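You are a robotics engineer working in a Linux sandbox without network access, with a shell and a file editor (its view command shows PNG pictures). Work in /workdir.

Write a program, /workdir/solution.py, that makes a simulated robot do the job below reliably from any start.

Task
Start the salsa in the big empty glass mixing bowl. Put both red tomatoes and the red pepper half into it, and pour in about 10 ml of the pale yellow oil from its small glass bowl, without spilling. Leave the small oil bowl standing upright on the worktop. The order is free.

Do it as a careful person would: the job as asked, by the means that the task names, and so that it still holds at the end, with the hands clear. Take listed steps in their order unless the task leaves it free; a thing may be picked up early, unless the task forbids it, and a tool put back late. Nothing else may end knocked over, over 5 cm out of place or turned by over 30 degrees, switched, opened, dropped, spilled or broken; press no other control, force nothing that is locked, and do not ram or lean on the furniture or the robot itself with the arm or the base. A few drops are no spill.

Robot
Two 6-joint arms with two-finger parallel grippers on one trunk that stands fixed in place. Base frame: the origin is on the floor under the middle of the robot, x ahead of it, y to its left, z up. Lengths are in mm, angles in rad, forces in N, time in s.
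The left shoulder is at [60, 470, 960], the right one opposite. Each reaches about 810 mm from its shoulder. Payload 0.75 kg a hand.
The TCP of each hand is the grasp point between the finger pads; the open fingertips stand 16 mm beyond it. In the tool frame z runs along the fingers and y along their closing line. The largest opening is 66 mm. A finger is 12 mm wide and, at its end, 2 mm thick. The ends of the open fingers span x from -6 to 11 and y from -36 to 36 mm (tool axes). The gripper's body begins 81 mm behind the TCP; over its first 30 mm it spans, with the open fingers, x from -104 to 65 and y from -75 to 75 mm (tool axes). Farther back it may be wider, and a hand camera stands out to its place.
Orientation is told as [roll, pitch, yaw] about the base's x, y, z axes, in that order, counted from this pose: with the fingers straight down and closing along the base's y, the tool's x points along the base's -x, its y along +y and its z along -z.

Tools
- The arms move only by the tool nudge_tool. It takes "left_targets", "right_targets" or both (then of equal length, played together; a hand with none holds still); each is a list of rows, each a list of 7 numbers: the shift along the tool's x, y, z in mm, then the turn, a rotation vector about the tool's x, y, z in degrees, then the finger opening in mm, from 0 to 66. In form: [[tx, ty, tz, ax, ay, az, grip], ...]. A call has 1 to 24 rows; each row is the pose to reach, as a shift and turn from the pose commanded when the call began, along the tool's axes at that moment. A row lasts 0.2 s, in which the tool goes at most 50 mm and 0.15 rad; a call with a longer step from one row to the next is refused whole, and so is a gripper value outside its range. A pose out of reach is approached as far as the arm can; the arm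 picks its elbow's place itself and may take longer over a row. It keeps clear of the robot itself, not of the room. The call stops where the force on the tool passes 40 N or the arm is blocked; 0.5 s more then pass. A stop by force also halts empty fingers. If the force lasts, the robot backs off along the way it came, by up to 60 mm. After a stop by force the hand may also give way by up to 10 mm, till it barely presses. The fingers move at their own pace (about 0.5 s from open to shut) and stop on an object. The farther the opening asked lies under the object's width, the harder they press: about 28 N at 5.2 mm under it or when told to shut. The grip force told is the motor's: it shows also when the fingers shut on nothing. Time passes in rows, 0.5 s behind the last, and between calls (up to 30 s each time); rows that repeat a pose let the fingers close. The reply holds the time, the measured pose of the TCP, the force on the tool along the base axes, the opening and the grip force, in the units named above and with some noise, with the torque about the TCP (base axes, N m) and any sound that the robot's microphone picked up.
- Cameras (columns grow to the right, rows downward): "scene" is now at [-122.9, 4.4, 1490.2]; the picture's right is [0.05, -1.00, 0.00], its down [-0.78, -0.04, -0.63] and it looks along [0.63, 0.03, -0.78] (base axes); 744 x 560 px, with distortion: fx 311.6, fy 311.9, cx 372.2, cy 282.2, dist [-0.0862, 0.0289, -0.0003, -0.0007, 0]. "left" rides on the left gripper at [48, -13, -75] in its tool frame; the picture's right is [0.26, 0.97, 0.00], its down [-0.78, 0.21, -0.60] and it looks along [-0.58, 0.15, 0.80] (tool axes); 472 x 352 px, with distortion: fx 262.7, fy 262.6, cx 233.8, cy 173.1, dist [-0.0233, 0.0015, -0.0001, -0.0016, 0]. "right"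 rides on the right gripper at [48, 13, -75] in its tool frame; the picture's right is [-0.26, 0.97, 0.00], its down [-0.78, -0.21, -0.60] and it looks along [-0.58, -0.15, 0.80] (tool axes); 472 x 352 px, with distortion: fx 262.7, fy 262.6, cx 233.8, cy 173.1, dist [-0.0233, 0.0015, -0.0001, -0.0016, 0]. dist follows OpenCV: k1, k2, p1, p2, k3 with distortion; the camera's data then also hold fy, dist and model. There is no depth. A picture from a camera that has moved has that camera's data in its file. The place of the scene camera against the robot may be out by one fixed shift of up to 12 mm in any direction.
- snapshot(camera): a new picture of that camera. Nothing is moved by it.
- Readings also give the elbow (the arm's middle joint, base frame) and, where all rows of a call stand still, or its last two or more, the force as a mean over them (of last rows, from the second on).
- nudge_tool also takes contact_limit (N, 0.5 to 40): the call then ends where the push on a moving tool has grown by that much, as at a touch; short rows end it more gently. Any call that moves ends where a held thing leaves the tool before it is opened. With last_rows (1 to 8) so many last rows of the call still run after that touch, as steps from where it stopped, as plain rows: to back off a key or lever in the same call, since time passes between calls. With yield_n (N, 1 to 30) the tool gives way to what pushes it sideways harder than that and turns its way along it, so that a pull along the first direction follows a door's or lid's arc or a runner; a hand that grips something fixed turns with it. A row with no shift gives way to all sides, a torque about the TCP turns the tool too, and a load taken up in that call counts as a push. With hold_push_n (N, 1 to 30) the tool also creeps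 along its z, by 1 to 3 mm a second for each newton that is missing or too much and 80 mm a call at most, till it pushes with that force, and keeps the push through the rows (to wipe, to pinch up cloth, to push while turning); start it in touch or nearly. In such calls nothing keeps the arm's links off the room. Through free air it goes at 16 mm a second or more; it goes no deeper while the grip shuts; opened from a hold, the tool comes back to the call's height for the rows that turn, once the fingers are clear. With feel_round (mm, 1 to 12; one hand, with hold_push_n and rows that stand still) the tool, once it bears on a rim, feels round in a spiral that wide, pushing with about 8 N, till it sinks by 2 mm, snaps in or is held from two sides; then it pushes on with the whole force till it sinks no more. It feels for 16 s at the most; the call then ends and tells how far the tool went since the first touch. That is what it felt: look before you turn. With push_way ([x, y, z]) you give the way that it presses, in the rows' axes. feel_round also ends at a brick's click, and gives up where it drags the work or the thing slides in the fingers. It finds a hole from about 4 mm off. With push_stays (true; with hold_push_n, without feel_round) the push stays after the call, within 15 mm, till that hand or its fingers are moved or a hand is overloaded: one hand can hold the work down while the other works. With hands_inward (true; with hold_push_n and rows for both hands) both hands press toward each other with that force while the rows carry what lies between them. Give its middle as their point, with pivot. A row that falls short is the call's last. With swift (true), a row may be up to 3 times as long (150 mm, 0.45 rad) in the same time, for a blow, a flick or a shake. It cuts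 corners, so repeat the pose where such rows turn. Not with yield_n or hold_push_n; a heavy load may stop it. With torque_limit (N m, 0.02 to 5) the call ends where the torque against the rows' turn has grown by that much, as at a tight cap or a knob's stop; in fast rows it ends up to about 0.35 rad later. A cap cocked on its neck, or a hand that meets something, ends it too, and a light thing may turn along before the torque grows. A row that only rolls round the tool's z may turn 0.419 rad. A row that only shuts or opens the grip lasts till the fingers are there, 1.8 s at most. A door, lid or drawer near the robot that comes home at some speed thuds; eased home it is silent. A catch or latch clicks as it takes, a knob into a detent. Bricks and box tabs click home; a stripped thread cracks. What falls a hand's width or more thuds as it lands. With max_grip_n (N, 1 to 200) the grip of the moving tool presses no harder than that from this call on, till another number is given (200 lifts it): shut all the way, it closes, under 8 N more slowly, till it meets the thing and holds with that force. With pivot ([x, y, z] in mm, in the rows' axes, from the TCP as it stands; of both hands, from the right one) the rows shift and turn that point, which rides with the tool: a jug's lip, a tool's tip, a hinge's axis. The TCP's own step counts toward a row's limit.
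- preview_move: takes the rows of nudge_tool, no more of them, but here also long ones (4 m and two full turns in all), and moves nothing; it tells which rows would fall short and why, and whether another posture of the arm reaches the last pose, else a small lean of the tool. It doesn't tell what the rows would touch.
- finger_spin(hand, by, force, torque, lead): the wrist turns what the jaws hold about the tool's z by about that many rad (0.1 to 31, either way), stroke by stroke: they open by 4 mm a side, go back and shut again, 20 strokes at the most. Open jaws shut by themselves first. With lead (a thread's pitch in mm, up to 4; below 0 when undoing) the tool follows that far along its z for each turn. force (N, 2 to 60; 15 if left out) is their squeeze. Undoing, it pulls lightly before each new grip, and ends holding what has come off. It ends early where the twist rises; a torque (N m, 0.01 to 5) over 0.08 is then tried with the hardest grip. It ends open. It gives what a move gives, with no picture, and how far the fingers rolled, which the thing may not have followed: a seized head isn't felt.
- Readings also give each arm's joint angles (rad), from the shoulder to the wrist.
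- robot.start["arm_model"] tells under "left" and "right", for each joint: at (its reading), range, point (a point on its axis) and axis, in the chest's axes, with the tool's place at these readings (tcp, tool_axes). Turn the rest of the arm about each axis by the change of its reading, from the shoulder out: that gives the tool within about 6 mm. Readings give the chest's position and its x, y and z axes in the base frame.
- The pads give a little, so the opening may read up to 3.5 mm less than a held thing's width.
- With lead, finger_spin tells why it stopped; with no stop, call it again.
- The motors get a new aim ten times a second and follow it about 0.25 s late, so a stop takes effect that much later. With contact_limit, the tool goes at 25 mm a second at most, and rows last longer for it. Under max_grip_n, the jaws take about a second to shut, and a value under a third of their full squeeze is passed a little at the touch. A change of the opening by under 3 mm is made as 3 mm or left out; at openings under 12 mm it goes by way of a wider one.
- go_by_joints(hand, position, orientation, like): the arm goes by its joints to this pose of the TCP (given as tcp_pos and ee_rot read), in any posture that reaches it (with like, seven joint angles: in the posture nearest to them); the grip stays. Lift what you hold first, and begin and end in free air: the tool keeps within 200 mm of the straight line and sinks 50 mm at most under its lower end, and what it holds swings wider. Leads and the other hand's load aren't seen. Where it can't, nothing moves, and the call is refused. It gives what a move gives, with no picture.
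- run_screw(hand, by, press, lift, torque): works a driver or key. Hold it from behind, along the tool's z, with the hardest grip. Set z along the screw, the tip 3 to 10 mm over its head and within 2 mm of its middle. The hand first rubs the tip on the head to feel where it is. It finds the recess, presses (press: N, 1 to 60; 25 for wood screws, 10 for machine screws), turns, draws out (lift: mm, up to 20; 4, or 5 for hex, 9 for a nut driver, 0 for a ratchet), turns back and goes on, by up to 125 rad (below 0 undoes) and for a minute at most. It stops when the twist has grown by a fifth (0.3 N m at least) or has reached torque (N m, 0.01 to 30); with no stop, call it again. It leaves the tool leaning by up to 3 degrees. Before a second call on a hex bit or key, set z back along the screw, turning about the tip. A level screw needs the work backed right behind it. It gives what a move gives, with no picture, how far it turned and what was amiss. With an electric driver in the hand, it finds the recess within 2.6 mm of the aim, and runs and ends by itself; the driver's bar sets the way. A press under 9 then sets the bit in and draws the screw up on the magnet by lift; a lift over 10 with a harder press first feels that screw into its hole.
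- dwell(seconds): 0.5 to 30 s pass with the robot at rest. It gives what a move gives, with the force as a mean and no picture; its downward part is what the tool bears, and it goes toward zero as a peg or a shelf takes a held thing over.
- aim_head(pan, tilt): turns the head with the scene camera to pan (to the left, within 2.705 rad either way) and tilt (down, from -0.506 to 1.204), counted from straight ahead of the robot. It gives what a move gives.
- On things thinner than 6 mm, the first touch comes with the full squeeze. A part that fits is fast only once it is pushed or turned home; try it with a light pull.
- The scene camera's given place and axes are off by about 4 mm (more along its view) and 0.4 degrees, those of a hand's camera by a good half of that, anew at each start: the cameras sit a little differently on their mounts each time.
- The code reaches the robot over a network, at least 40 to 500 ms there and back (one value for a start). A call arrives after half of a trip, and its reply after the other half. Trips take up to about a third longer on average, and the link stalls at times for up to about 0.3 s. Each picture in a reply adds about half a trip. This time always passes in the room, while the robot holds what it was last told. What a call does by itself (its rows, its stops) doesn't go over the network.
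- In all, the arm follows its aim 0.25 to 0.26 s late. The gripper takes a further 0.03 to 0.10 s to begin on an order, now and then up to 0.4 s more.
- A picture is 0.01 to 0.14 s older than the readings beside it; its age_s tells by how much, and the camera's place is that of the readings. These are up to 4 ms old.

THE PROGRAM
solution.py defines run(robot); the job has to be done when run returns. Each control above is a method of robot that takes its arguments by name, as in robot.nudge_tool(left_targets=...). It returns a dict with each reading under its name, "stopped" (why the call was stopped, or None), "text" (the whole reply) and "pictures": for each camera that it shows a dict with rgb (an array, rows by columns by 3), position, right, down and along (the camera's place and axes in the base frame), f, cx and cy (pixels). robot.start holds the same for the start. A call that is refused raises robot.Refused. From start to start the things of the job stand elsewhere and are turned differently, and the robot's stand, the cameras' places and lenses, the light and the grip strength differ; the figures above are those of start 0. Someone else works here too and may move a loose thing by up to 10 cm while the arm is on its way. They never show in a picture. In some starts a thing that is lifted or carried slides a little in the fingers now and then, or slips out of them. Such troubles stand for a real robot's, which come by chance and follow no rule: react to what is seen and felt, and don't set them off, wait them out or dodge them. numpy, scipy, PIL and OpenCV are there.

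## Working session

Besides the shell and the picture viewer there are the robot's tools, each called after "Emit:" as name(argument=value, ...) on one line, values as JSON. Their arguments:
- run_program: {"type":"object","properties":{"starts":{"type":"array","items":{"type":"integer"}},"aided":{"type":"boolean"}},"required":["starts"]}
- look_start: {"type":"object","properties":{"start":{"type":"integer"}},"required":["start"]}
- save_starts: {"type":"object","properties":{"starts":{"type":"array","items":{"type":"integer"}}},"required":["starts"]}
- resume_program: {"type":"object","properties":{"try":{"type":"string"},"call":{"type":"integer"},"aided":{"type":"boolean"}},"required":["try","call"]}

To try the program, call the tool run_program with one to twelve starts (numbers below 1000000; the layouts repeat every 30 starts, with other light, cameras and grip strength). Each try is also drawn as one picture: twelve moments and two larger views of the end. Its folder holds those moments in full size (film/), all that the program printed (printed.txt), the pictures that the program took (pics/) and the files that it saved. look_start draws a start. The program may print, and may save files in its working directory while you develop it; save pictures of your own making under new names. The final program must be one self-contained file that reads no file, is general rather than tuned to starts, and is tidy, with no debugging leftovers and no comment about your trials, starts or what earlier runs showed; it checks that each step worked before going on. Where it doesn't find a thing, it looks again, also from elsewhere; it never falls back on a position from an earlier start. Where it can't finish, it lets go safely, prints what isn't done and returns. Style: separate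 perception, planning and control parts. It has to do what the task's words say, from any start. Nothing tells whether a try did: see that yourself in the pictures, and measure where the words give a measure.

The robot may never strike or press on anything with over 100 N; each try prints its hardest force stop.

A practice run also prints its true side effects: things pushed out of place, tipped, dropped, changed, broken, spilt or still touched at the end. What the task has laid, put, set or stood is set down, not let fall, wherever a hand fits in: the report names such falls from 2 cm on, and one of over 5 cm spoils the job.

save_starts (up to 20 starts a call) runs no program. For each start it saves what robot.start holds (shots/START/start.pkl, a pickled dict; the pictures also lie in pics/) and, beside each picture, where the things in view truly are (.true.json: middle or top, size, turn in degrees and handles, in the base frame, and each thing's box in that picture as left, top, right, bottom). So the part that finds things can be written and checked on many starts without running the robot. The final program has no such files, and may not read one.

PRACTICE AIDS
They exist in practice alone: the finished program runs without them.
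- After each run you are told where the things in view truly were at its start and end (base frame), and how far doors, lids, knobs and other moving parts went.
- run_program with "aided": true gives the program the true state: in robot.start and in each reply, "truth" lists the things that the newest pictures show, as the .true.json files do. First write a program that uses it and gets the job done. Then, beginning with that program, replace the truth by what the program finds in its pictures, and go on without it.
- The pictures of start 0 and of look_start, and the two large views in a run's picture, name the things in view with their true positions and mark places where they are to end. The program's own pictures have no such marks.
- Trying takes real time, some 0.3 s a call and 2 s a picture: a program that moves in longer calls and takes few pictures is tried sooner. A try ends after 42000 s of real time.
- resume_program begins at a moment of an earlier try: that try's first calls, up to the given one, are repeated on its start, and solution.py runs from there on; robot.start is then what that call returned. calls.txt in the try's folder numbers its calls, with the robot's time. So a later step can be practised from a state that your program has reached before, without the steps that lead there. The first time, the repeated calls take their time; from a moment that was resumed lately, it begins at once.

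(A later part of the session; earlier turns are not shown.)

View /workdir/v/m.png

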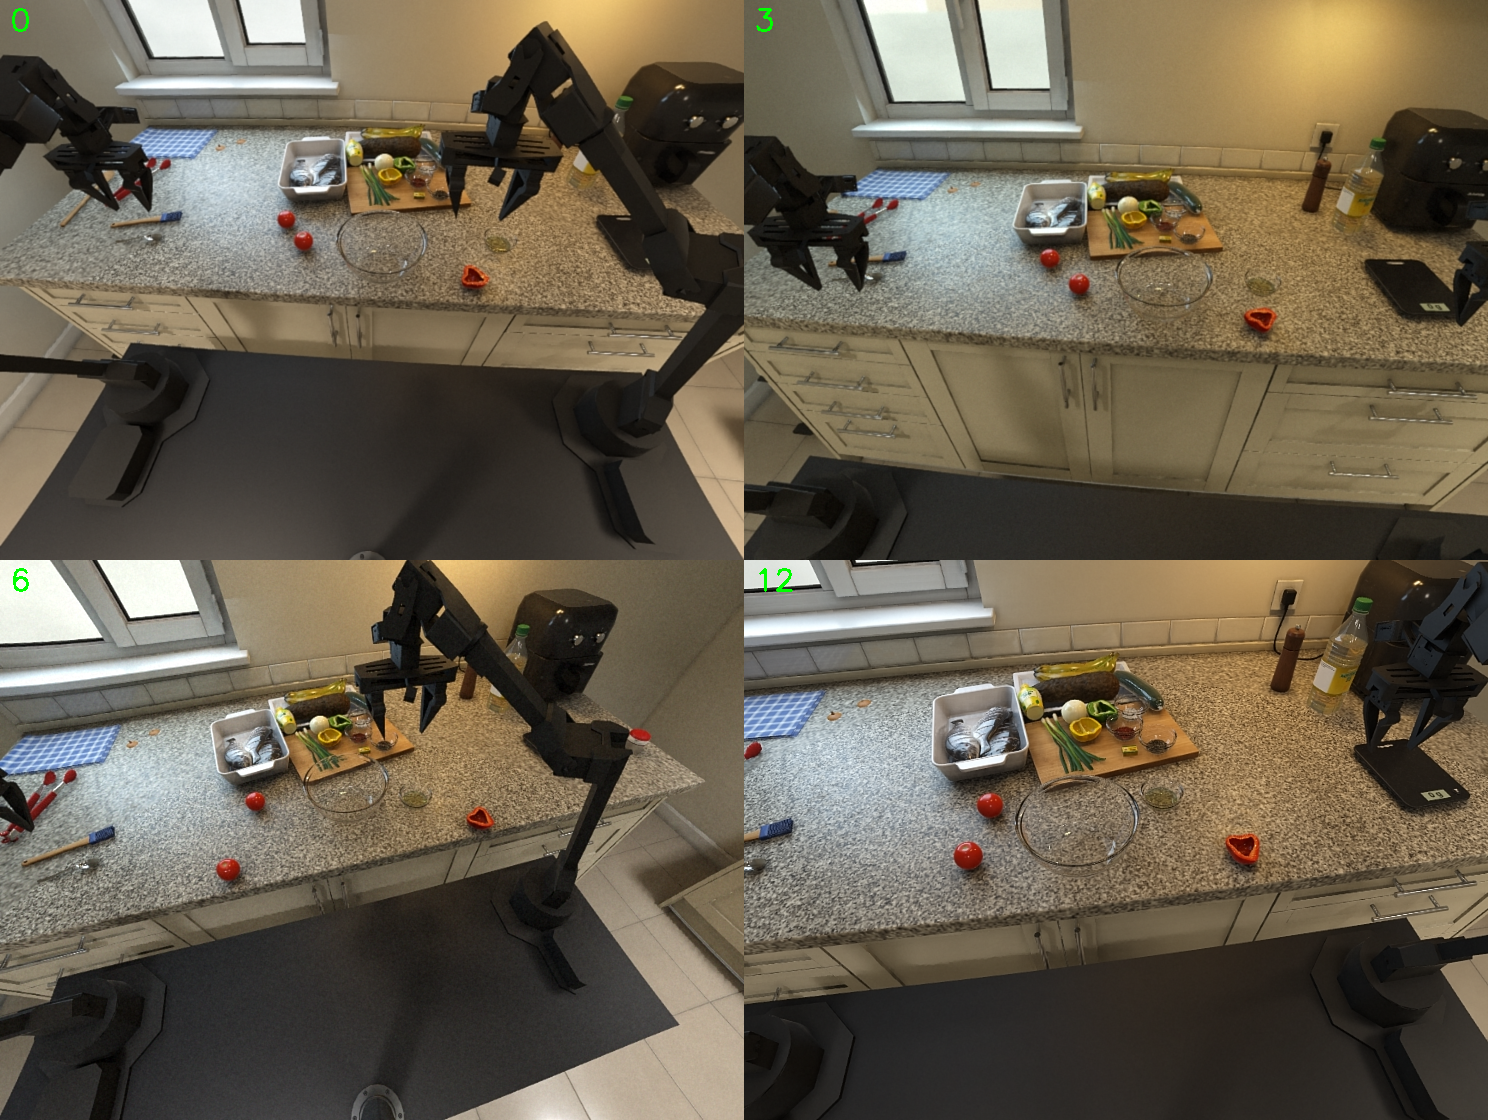

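View /workdir/v/z.png

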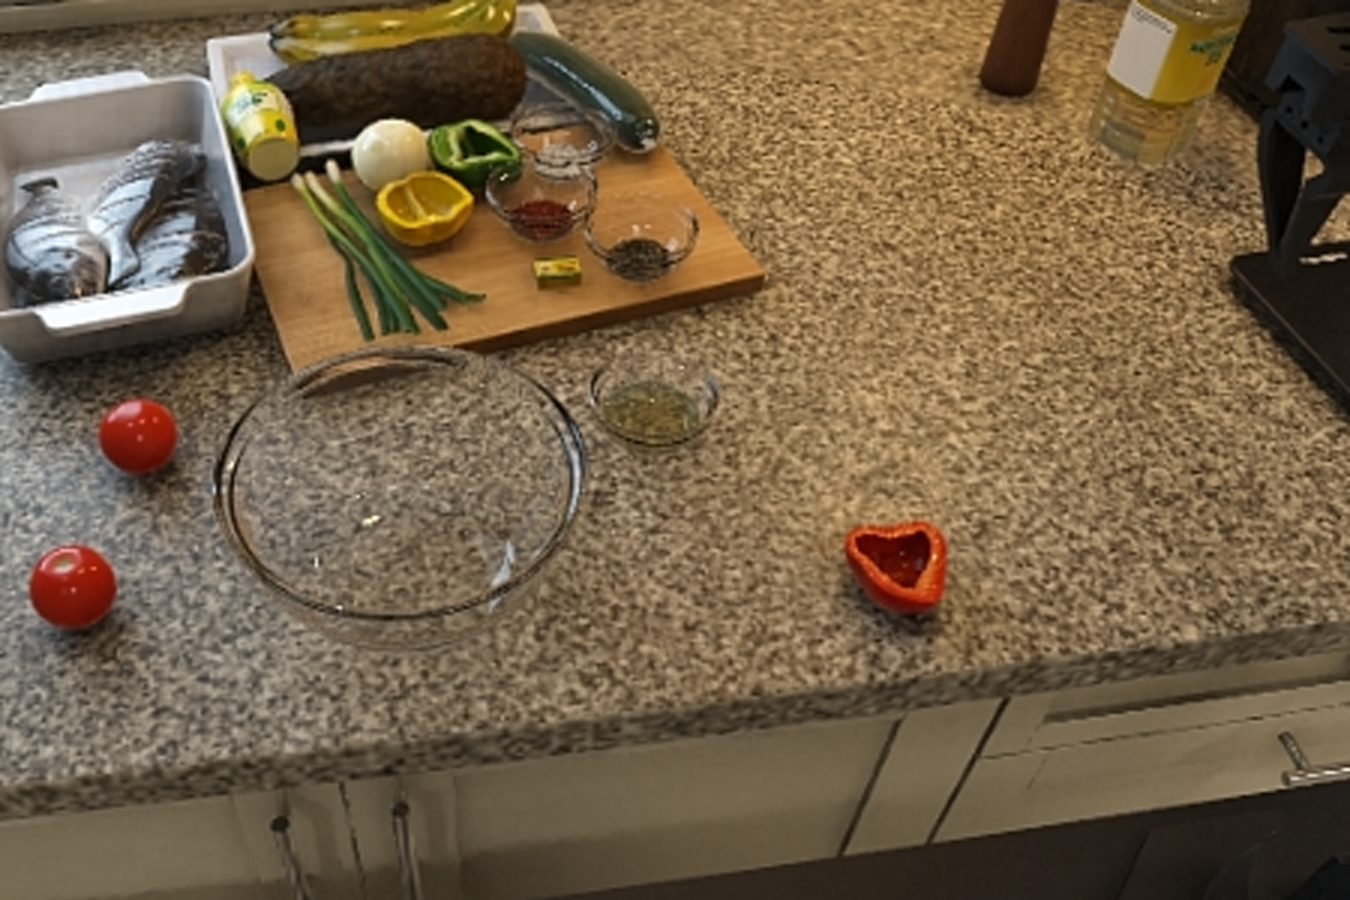

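```bash
cd /workdir; cat > mont.py <<'E'
import sys,pickle,numpy as np,cv2,json
def load(s): return pickle.load(open(f'shots/{s}/start.pkl','rb'))
ims=[]
for s in range(30):
    im=load(s)['pictures']['scene']['rgb'][:,:,::-1].copy()
    T=json.load(open(f'shots/{s}/pics/000_scene.true.json'))['things']
    b=[t for t in T if t['name']=='oil bowl'][0].get('box')
    if b is None:
        c=np.zeros((240,240,3),np.uint8)
    else:
        x,y=(b[0]+b[2])//2,(b[1]+b[3])//2
        c=cv2.resize(im[y-30:y+30,x-30:x+30],None,fx=4,fy=4,interpolation=cv2.INTER_CUBIC)
    cv2.putText(c,str(s),(10,30),0,1,(0,255,0),2)
    ims.append(c)
cv2.imwrite('v/m.png',np.vstack([np.hstack(ims[i*6:i*6+6]) for i in range(5)]))
ims=[]
for s in [0,2,6,13,14,15,16,17,21]:
    im=load(s)['pictures']['right']['rgb'][:,:,::-1].copy()
    cv2.putText(im,str(s),(10,30),0,1,(0,255,0),2)
    ims.append(im)
cv2.imwrite('v/z.png',np.vstack([np.hstack(ims[i*3:i*3+3]) for i in range(3)]))
E
python3 mont.py
```

```text
(no output)
```

View /workdir/v/m.png

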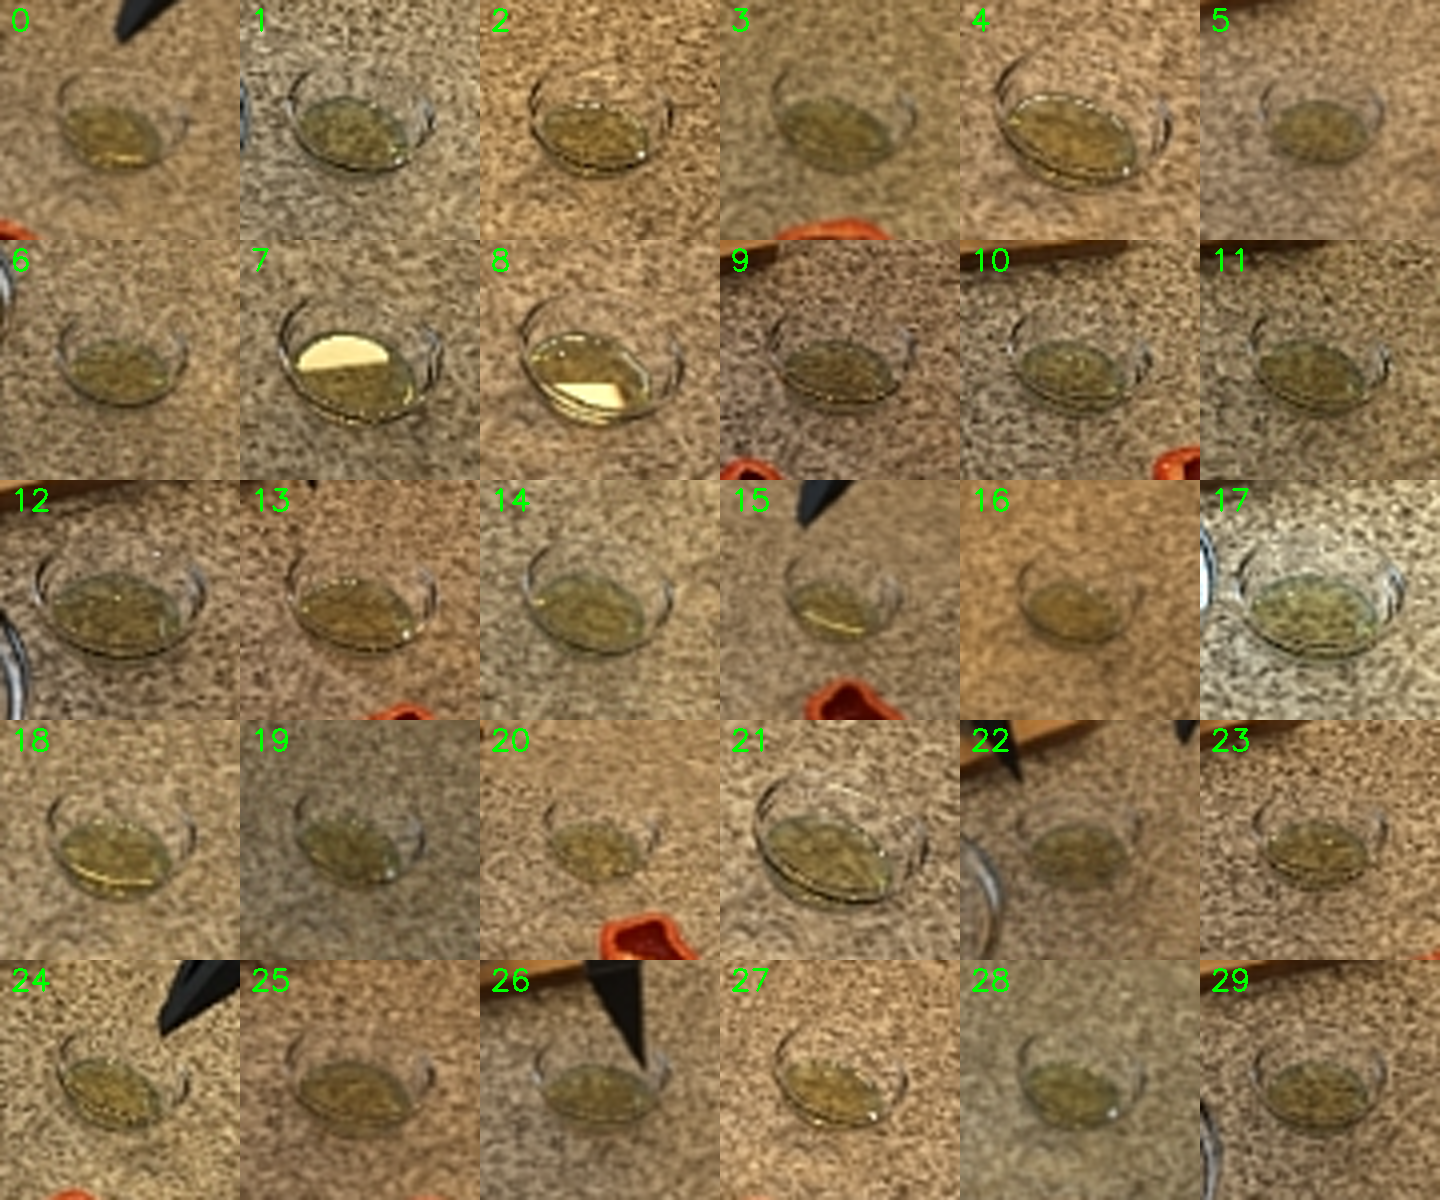

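View /workdir/v/z.png

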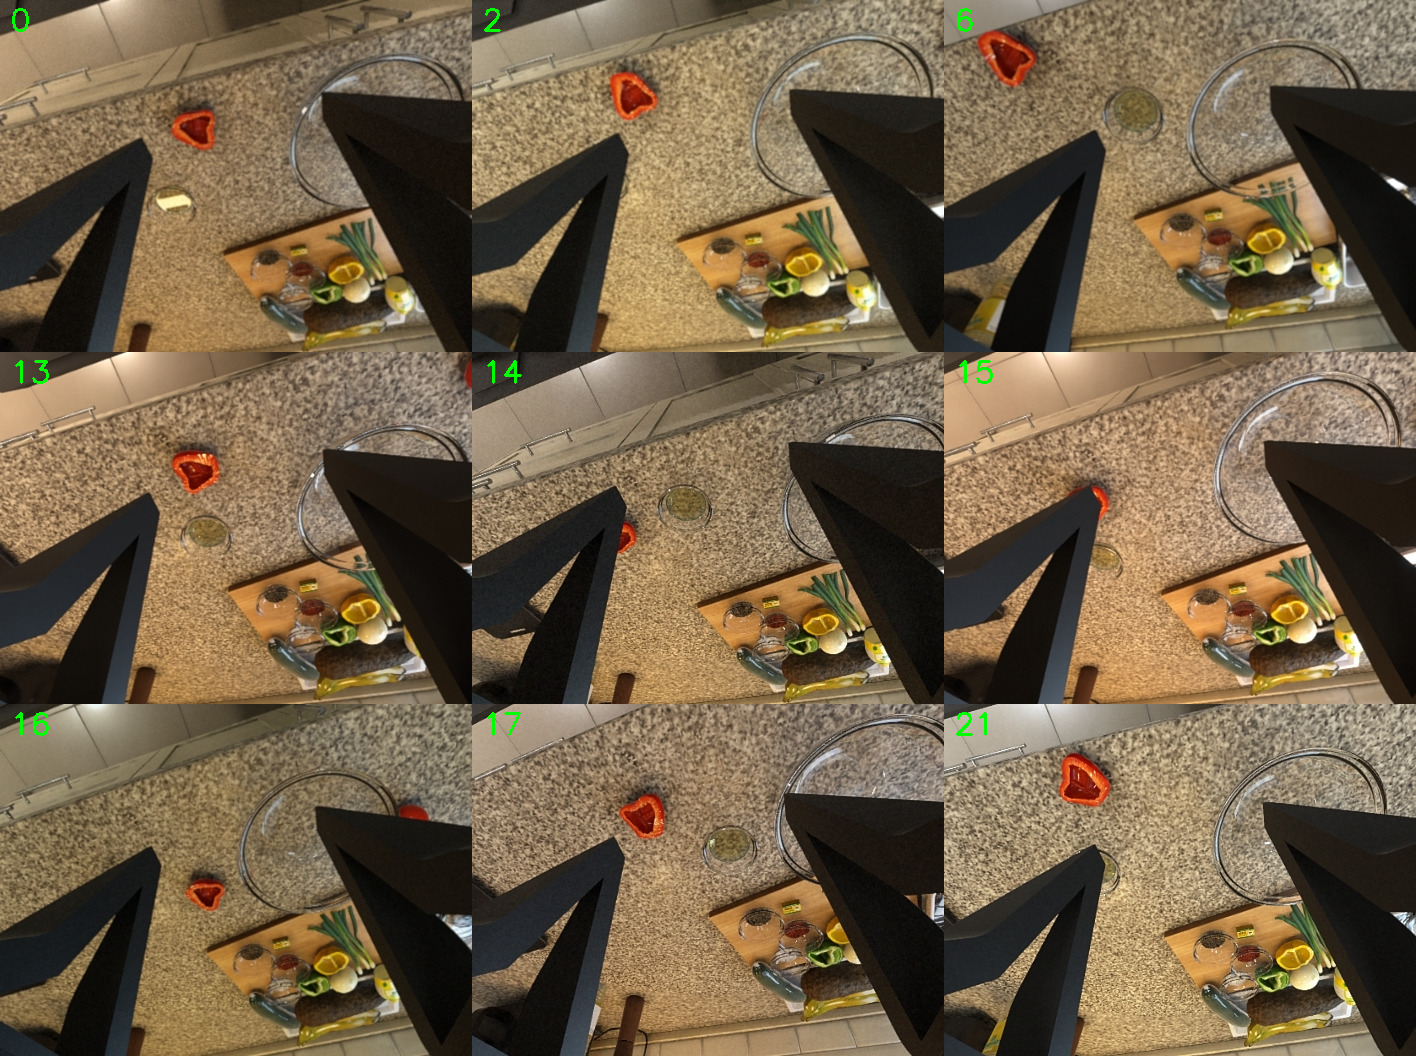

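```bash
cd /workdir; cat > lib0.py <<'E'
import numpy as np, time, pickle, json
from scipy.spatial.transform import Rotation as Rot
R0=np.diag([-1.,1.,-1.])
def rpy2R(r): return Rot.from_euler('xyz',r).as_matrix()@R0
def R2rpy(R): return Rot.from_matrix(R@R0).as_euler('xyz')
SH={'left':np.array([60,470,960.]),'right':np.array([60,-470,960.])}
def toolR(az,tilt,spin=0):
    """az: heading of lean; tilt: from vertical; spin about the tool z"""
    return Rot.from_euler('z',az).as_matrix()@Rot.from_euler('y',-tilt).as_matrix()@R0@Rot.from_euler('z',spin).as_matrix()
class Bot:
    def __init__(s,robot):
        s.r=robot; s.last=robot.start; s.grip={'left':66.,'right':66.}; s.n=0; s.log=[]
    def pose(s,h): return np.array(s.last[h+'_tcp_pos']),rpy2R(s.last[h+'_ee_rot'])
    def take(s,rep,tag=''):
        s.last={**s.last,**rep}; s.n+=1
        s.log.append((tag,rep))
        return rep
    def move(s,h,p,R=None,grip=None,step=40,ang=0.12,**kw):
        p0,Rc=s.pose(h)
        if R is None: R=Rc
        if grip is not None: s.grip[h]=grip
        d=np.array(p,float)-p0; rv=Rot.from_matrix(Rc.T@R).as_rotvec()
        n=int(max(1,np.ceil(np.linalg.norm(d)/step),np.ceil(np.linalg.norm(rv)/ang)))
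        rows=[list(map(float,np.r_[Rc.T@d*k/n,np.degrees(rv)*k/n,s.grip[h]])) for k in range(1,n+1)]
        more=len(rows)>24
        rep=s.take(s.r.nudge_tool(**{h+'_targets':rows[:24]},**kw),'move '+h)
        if more and not rep['stopped']: return s.move(h,p,R,grip,step,ang,**kw)
        p1,R1=s.pose(h)
        print('move',h,'t',rep['t'],'err',np.round(p1-p,1),np.round(np.degrees(Rot.from_matrix(R1@R.T).as_rotvec()),1),'F',rep[h+'_contact_force'],'w',rep[h+'_width'],rep['stopped'],list(rep.get('pictures',{})))
        return rep
    def snap(s,c,tag=''):
        rep=s.r.snapshot(camera=c)
        s.take(rep,tag or 'snap '+c)
        return rep['pictures'][c]
    def save(s): pickle.dump((s.r.start,s.log),open('log.pkl','wb'))
E
cat > ex1.py <<'E'
def run(robot):
    b=Bot(robot)
    T={t['name']:t for t in robot.start['truth']} if isinstance(robot.start['truth'],list) else robot.start['truth']
    print(robot.start['truth'])
    oil=np.array(T['oil bowl']['centre']); big=np.array(T['glass mixing bowl']['centre'])
    t0=time.time()
    rep=b.move('right',oil+[-20,0,130],toolR(0,0))
    print(rep['text']); print({k:v for k,v in rep.items() if k not in('text','pictures')}); print(time.time()-t0)
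    rep=robot.snapshot(camera='right'); print(rep['text'], list(rep)); b.take(rep)
    b.move('right',oil+[0,0,70],toolR(0,0)); b.snap('right')
    b.move('right',oil+[0,0,45],toolR(0,0)); b.snap('right')
    b.move('right',oil+[0,0,45],toolR(0,0),grip=0); b.snap('right'); b.snap('scene')
    print(robot.preview_move(right_targets=[[-300,0,0,0,0,0,66]])['text'])
    b.move('right',oil+[-20,0,70],toolR(0,0.6),grip=66); b.snap('right');b.snap('scene')
    b.move('right',oil+[-20,0,200],toolR(0,0.),grip=66)
    b.move('left',big+[-20,100,200],toolR(-0.9,0.3),grip=66); b.snap('left');b.snap('scene')
    b.save()
E
cat lib0.py ex1.py > solution.py
```

```text
(no output)
```

Emit:
run_program(starts=[4], aided=true)

```text
start 4: the program ran to its end; ended at 15 s after 17 calls; force stops 0; side effects: none; picture: runs/003_start4/film.png
truly, at the start (base frame, mm): tomato middle [392.0, 236.0, 923.0]; glass mixing bowl middle [480.0, 0.0, 949.0], turned -90.0 degrees; tomato middle [542.0, 262.0, 921.0]; red pepper half middle [420.0, -161.0, 916.0], turned -75.0 degrees; oil bowl middle [476.0, -303.0, 919.0], turned 56.0 degrees; speckled worktop top [740.0, 0.0, 900.0], turned -90.0 degrees; teaspoon middle [460.0, 700.0, 907.0], turned -82.0 degrees; pastry brush middle [540.0, 720.0, 906.0], turned -75.0 degrees; kitchen scale middle [540.0, -720.0, 909.0], turned -86.0 degrees
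truly, at the end (base frame, mm): tomato middle [392.0, 236.0, 923.0]; glass mixing bowl middle [480.0, 0.0, 949.0], turned -90.0 degrees; tomato middle [542.0, 262.0, 921.0]; red pepper half middle [420.0, -161.0, 916.0], turned -75.0 degrees; oil bowl middle [476.0, -303.0, 919.0], turned 56.0 degrees; speckled worktop top [740.0, 0.0, 900.0], turned -90.0 degrees; pepper bowl middle [687.0, -158.0, 937.0], turned -90.0 degrees; spring onion middle [731.0, 67.0, 923.0], turned -162.0 degrees; spring onion middle [735.0, 44.0, 922.0], turned -159.0 degrees; stock cube middle [679.0, -94.0, 923.0], turned -90.0 degrees; spring onion middle [747.0, 30.0, 922.0], turned -152.0 degrees; sea bream middle [762.0, 198.0, 920.0]; yellow pepper half middle [757.0, -1.0, 933.0], turned -162.0 degrees; paprika bowl middle [746.0, -93.0, 937.0], turned -90.0 degrees; chopping board middle [748.0, -50.0, 909.0], turned -78.0 degrees; sea bream middle [775.0, 290.0, 919.0]
4.0}, {'name': 'red pepper half', 'centre': [420.0, -161.0, 916.0], 'size': [66.0, 63.0, 31.0], 'yaw': -75.0, 'tilt': 0, 'foot_top_z': [900.0, 931.0]}, {'name': 'oil bowl', 'centre': [476.0, -303.0, 919.0], 'size': [87.0, 87.0, 38.0], 'yaw': 56.0, 'tilt': 0, 'foot_top_z': [900.0, 938.0]}, {'name': 'speckled worktop', 'top': [740.0, 0.0, 900.0], 'size': [2120.0, 840.0], 'yaw': -90.0}, {'name': 'pepper bowl', 'centre': [687.0, -158.0, 937.0], 'size': [87.0, 87.0, 38.0], 'yaw': -90.0, 'tilt': 0, 'foot_top_z': [918.0, 956.0]}, {'name': 'stock cube', 'centre': [679.0, -94.0, 923.0], 'size': [33.0, 24.0, 11.0], 'yaw': -90.0, 'tilt': 0, 'foot_top_z': [918.0, 929.0]}, {'name': 'teaspoon', 'centre': [460.0, 700.0, 907.0], 'size': [140.0, 29.0, 14.0], 'yaw': -82.0, 'tilt': 0, 'foot_top_z': [900.0, 914.0], 'handles': [[457.0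, 719.0, 907.0]]}, {'name': 'paprika bowl', 'centre': [746.0, -93.0, 937.0], 'size': [87.0, 87.0, 38.0], 'yaw': -90.0, 'tilt': 0, 'foot_top_z': [918.0, 956.0]}, {'name': 'chopping board', 'centre': [748.0, -50.0, 909.0], 'size': [367.0, 248.0, 18.0], 'yaw': -78.0, 'tilt': 0, 'foot_top_z': [900.0, 918.0]}, {'name': 'pastry brush', 'centre': [540.0, 720.0, 906.0], 'size': [206.0, 36.0, 11.0], 'yaw': -75.0, 'tilt': 0, 'foot_top_z': [900.0, 911.0], 'handles': [[530.0, 757.0, 905.0]]}, {'name': 'salt bowl', 'centre': [827.0, -123.0, 937.0], 'size': [87.0, 87.0, 38.0], 'yaw': -90.0, 'tilt': 0, 'foot_top_z': [918.0, 956.0]}, {'name': 'yellow pepper half', 'centre': [757.0, -1.0, 933.0], 'size': [67.0, 73.0, 31.0], 'yaw': -162.0, 'tilt': 0, 'foot_top_z': [918.0, 949.0]}, {'name': 'kitchen scale', 'centre': [540.0, -720.0, 909.0], 'size': [170.0, 220.0, 18.0], 'yaw': -86.0, 'tilt': 0, 'foot_top_z': [900.0, 918.0]}]}
2.2071785926818848
taken ['stopped', 'text', 'taken', 'truth', 'pictures']
move right t 3.4 err [3.9 5.6 6.2] [ 0.2 -1.   0.2] F [3.7, 2.1, 6.9] w 66.0 None []
move right t 4.6 err [ 1.1  0.5 -0.1] [ 0.1 -0.3  0.2] F [3.1, 2.7, 5.6] w 66.0 None []
move right t 6.3 err [ 0.2 -0.1 -2.7] [ 0.1 -0.  -0.1] F [4.0, 1.8, 4.3] w 0.0 None []
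right hand would fall short: row 1 (row 1: the arm is stretched; short by 170.0 mm and 0.0 rad; no clear posture reaches the last pose from here)
move right t 8.9 err [  0.5  -1.7 -11.5] [-0.7  2.2 -0.7] F [14.5, 6.9, 2.3] w 66.0 None []
move right t 11.2 err [-6.9 -0.6  8.2] [ 0.3 -1.6  0.7] F [-17.9, -7.7, -13.5] w 66.0 None []
move left t 14.1 err [-7.5 20.  -1.8] [1.1 0.6 3. ] F [-9.5, 7.8, -5.8] w 66.0 None []
```

```bash
cd /workdir; ls -R runs/003_start4 | head -60; cut -c1-400 runs/003_start4/printed.txt; cat runs/003_start4/calls.txt | cut -c1-250
```

```text
runs/003_start4:
calls.txt
film
film.png
log.pkl
pics
printed.txt
solution.py

runs/003_start4/film:
00_0s.png
01_0s.png
02_6s.png
03_6s.png
04_7s.png
05_7s.png
06_9s.png
07_9s.png
08_15s.png
09_15s.png
10_15s.png
11_15s.png

runs/003_start4/pics:
000_left.json
000_left.png
000_right.json
000_right.png
000_scene.json
000_scene.png
002_right.json
002_right.png
004_right.json
004_right.png
006_right.json
006_right.png
009_right.json
009_right.png
010_scene.json
010_scene.png
013_right.json
013_right.png
014_scene.json
014_scene.png
017_left.json
017_left.png
018_scene.json
018_scene.png
[{'name': 'tomato', 'centre': [392.0, 236.0, 923.0], 'corners': [[417.0, 240.0, 922.0], [385.0, 260.0, 925.0], [367.0, 232.0, 923.0], [396.0, 211.0, 921.0]], 'top_z': 944.0}, {'name': 'glass mixing bowl', 'centre': [480.0, 0.0, 949.0], 'size': [210.0, 210.0, 99.0], 'yaw': -90.0, 'tilt': 0, 'foot_top_z': [900.0, 999.0]}, {'name': 'tomato', 'centre': [542.0, 262.0, 921.0], 'corners': [[567.0, 266.0,
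move right t 2.1 err [-2.9 -4.  -0.4] [-0.5  0.5 -0.2] F [-16.1, -8.1, -7.6] w 66.0 None []
t: 2.1
left_tcp_pos: [300.4, 470.7, 1158.5]
left_ee_rot: [-0.002, 0.005, -0.002]
left_contact_force: [-1.5, 0.0, -1.6]
left_wrist_torque: [-0.03, -0.24, -0.04]
left_width: 66.0
left_finger_force: 0.0
left_joint angles: [-0.003, -0.337, 0.0, 1.585, 0.002, 1.901, -0.005]
left_elbow: [17.0, 470.0, 1263.0]
right_tcp_pos: [453.1, -307.0, 1048.6]
right_ee_rot: [-0.009, 0.009, -0.003]
right_contact_force: [-16.1, -8.1, -7.6]
right_wrist_torque: [-0.24, 0.31, 0.06]
right_width: 66.0
right_finger_force: 0.0
right_joint angles: [0.394, 0.236, 0.0, 1.302, -0.003, 1.616, 0.398]
right_elbow: [178.0, -420.9, 1237.9]
right joints allow a turn about the tool's z of: [2.618, -3.316]
chest position: [0.1, -0.1, 960.1]
chest axes: [[1.0, 0.0, 0.0], [0.0, 1.0, 0.0], [0.0, 0.0, 1.0]]
head pan, tilt: [0.058, 0.726]
{'stopped': None, 't': 2.1, 'left_tcp_pos': [300.4, 470.7, 1158.5], 'left_ee_rot': [-0.002, 0.005, -0.002], 'left_contact_force': [-1.5, 0.0, -1.6], 'left_wrist_torque': [-0.03, -0.24, -0.04], 'left_width': 66.0, 'left_finger_force': 0.0, 'left_joint angles': [-0.003, -0.337, 0.0, 1.585, 0.002, 1.901, -0.005], 'left_elbow': [17.0, 470.0, 1263.0], 'right_tcp_pos': [453.1, -307.0, 1048.6], 'right_ee
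2.2071785926818848
taken ['stopped', 'text', 'taken', 'truth', 'pictures']
move right t 3.4 err [3.9 5.6 6.2] [ 0.2 -1.   0.2] F [3.7, 2.1, 6.9] w 66.0 None []
move right t 4.6 err [ 1.1  0.5 -0.1] [ 0.1 -0.3  0.2] F [3.1, 2.7, 5.6] w 66.0 None []
move right t 6.3 err [ 0.2 -0.1 -2.7] [ 0.1 -0.  -0.1] F [4.0, 1.8, 4.3] w 0.0 None []
right hand would fall short: row 1 (row 1: the arm is stretched; short by 170.0 mm and 0.0 rad; no clear posture reaches the last pose from here)
move right t 8.9 err [  0.5  -1.7 -11.5] [-0.7  2.2 -0.7] F [14.5, 6.9, 2.3] w 66.0 None []
move right t 11.2 err [-6.9 -0.6  8.2] [ 0.3 -1.6  0.7] F [-17.9, -7.7, -13.5] w 66.0 None []
move left t 14.1 err [-7.5 20.  -1.8] [1.1 0.6 3. ] F [-9.5, 7.8, -5.8] w 66.0 None []
1 2.1 s nudge_tool
2 2.2 s snapshot
3 3.4 s nudge_tool
4 3.6 s snapshot
5 4.6 s nudge_tool
6 4.8 s snapshot
7 6.3 s nudge_tool
8 6.5 s snapshot
9 6.8 s snapshot
10 7.0 s preview_move
11 8.9 s nudge_tool
12 9.1 s snapshot
13 9.4 s snapshot
14 11.2 s nudge_tool
15 14.1 s nudge_tool
16 14.3 s snapshot
17 14.6 s snapshot
```

View /workdir/runs/003_start4/film.png

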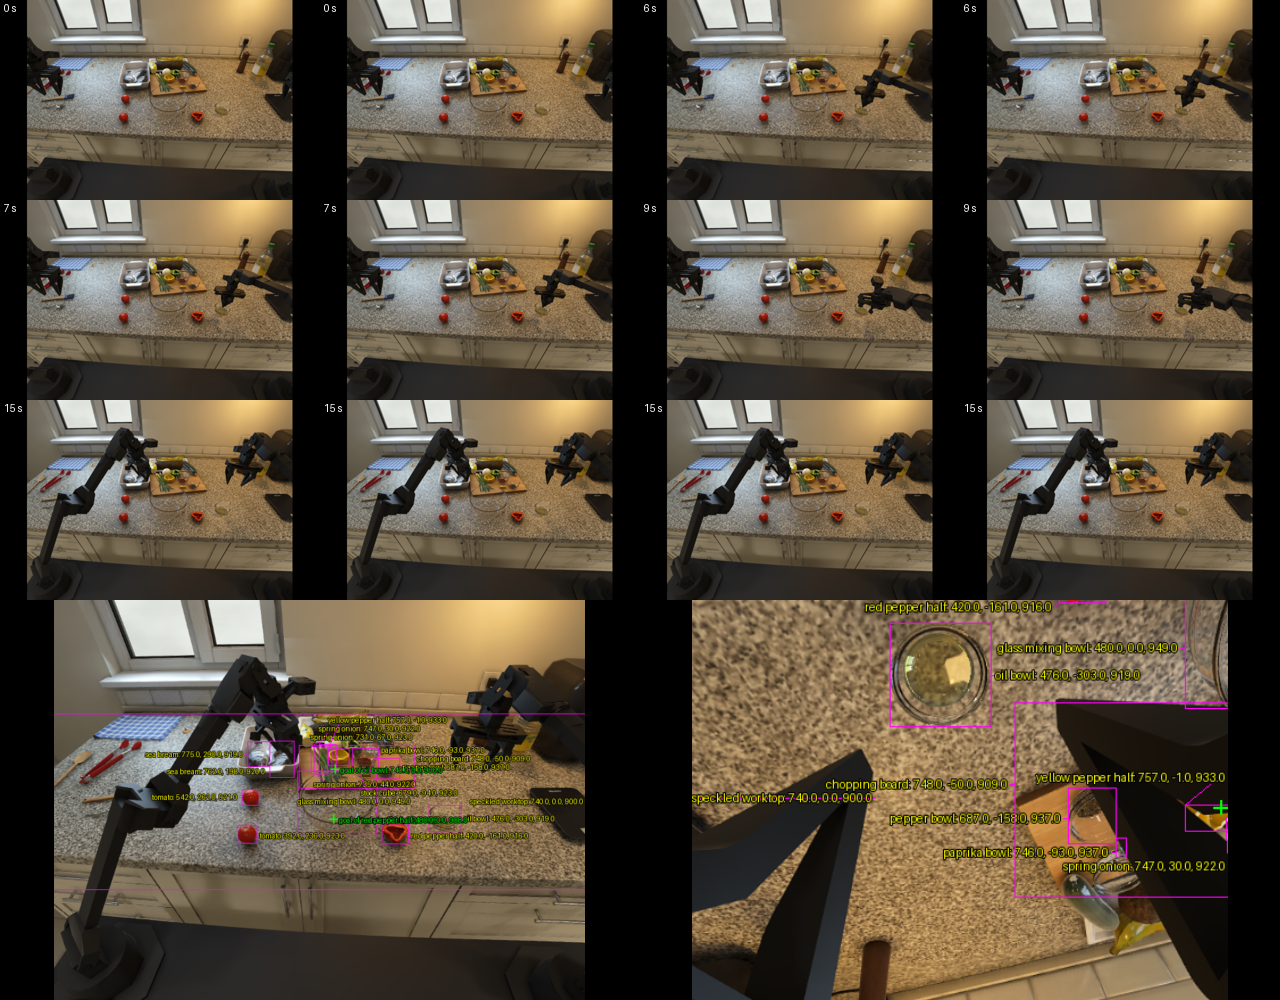

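```bash
cd /workdir; cat > mk.py <<'E'
import sys,cv2,numpy as np
# usage: mk.py out scale cols files...
out=sys.argv[1]; sc=float(sys.argv[2]); cols=int(sys.argv[3]); ims=[]
for f in sys.argv[4:]:
    crop=None
    if '@' in f: f,c=f.split('@'); crop=list(map(int,c.split(',')))
    im=cv2.imread(f)
    if crop: im=im[crop[1]:crop[3],crop[0]:crop[2]]
    im=cv2.resize(im,None,fx=sc,fy=sc,interpolation=cv2.INTER_CUBIC if sc>1 else cv2.INTER_AREA)
    cv2.putText(im,f.split('/')[-1][:-4],(5,18),0,.55,(0,255,0),1); ims.append(im)
H=max(i.shape[0] for i in ims); W=max(i.shape[1] for i in ims)
ims=[cv2.copyMakeBorder(i,0,H-i.shape[0],0,W-i.shape[1],0) for i in ims]
while len(ims)%cols: ims.append(np.zeros_like(ims[0]))
cv2.imwrite(out,np.vstack([np.hstack(ims[i:i+cols]) for i in range(0,len(ims),cols)]))
E
P=runs/003_start4/pics; python3 mk.py v/m.png 1.5 2 $P/002_right.png $P/004_right.png $P/006_right.png $P/009_right.png $P/013_right.png $P/017_left.png;  python3 mk.py v/z.png 3 2 $P/010_scene.png@500,170,744,350 $P/014_scene.png@500,170,744,350 $P/018_scene.png@520,60,744,240 $P/018_scene.png@180,60,420,240
```

```text
(no output)
```

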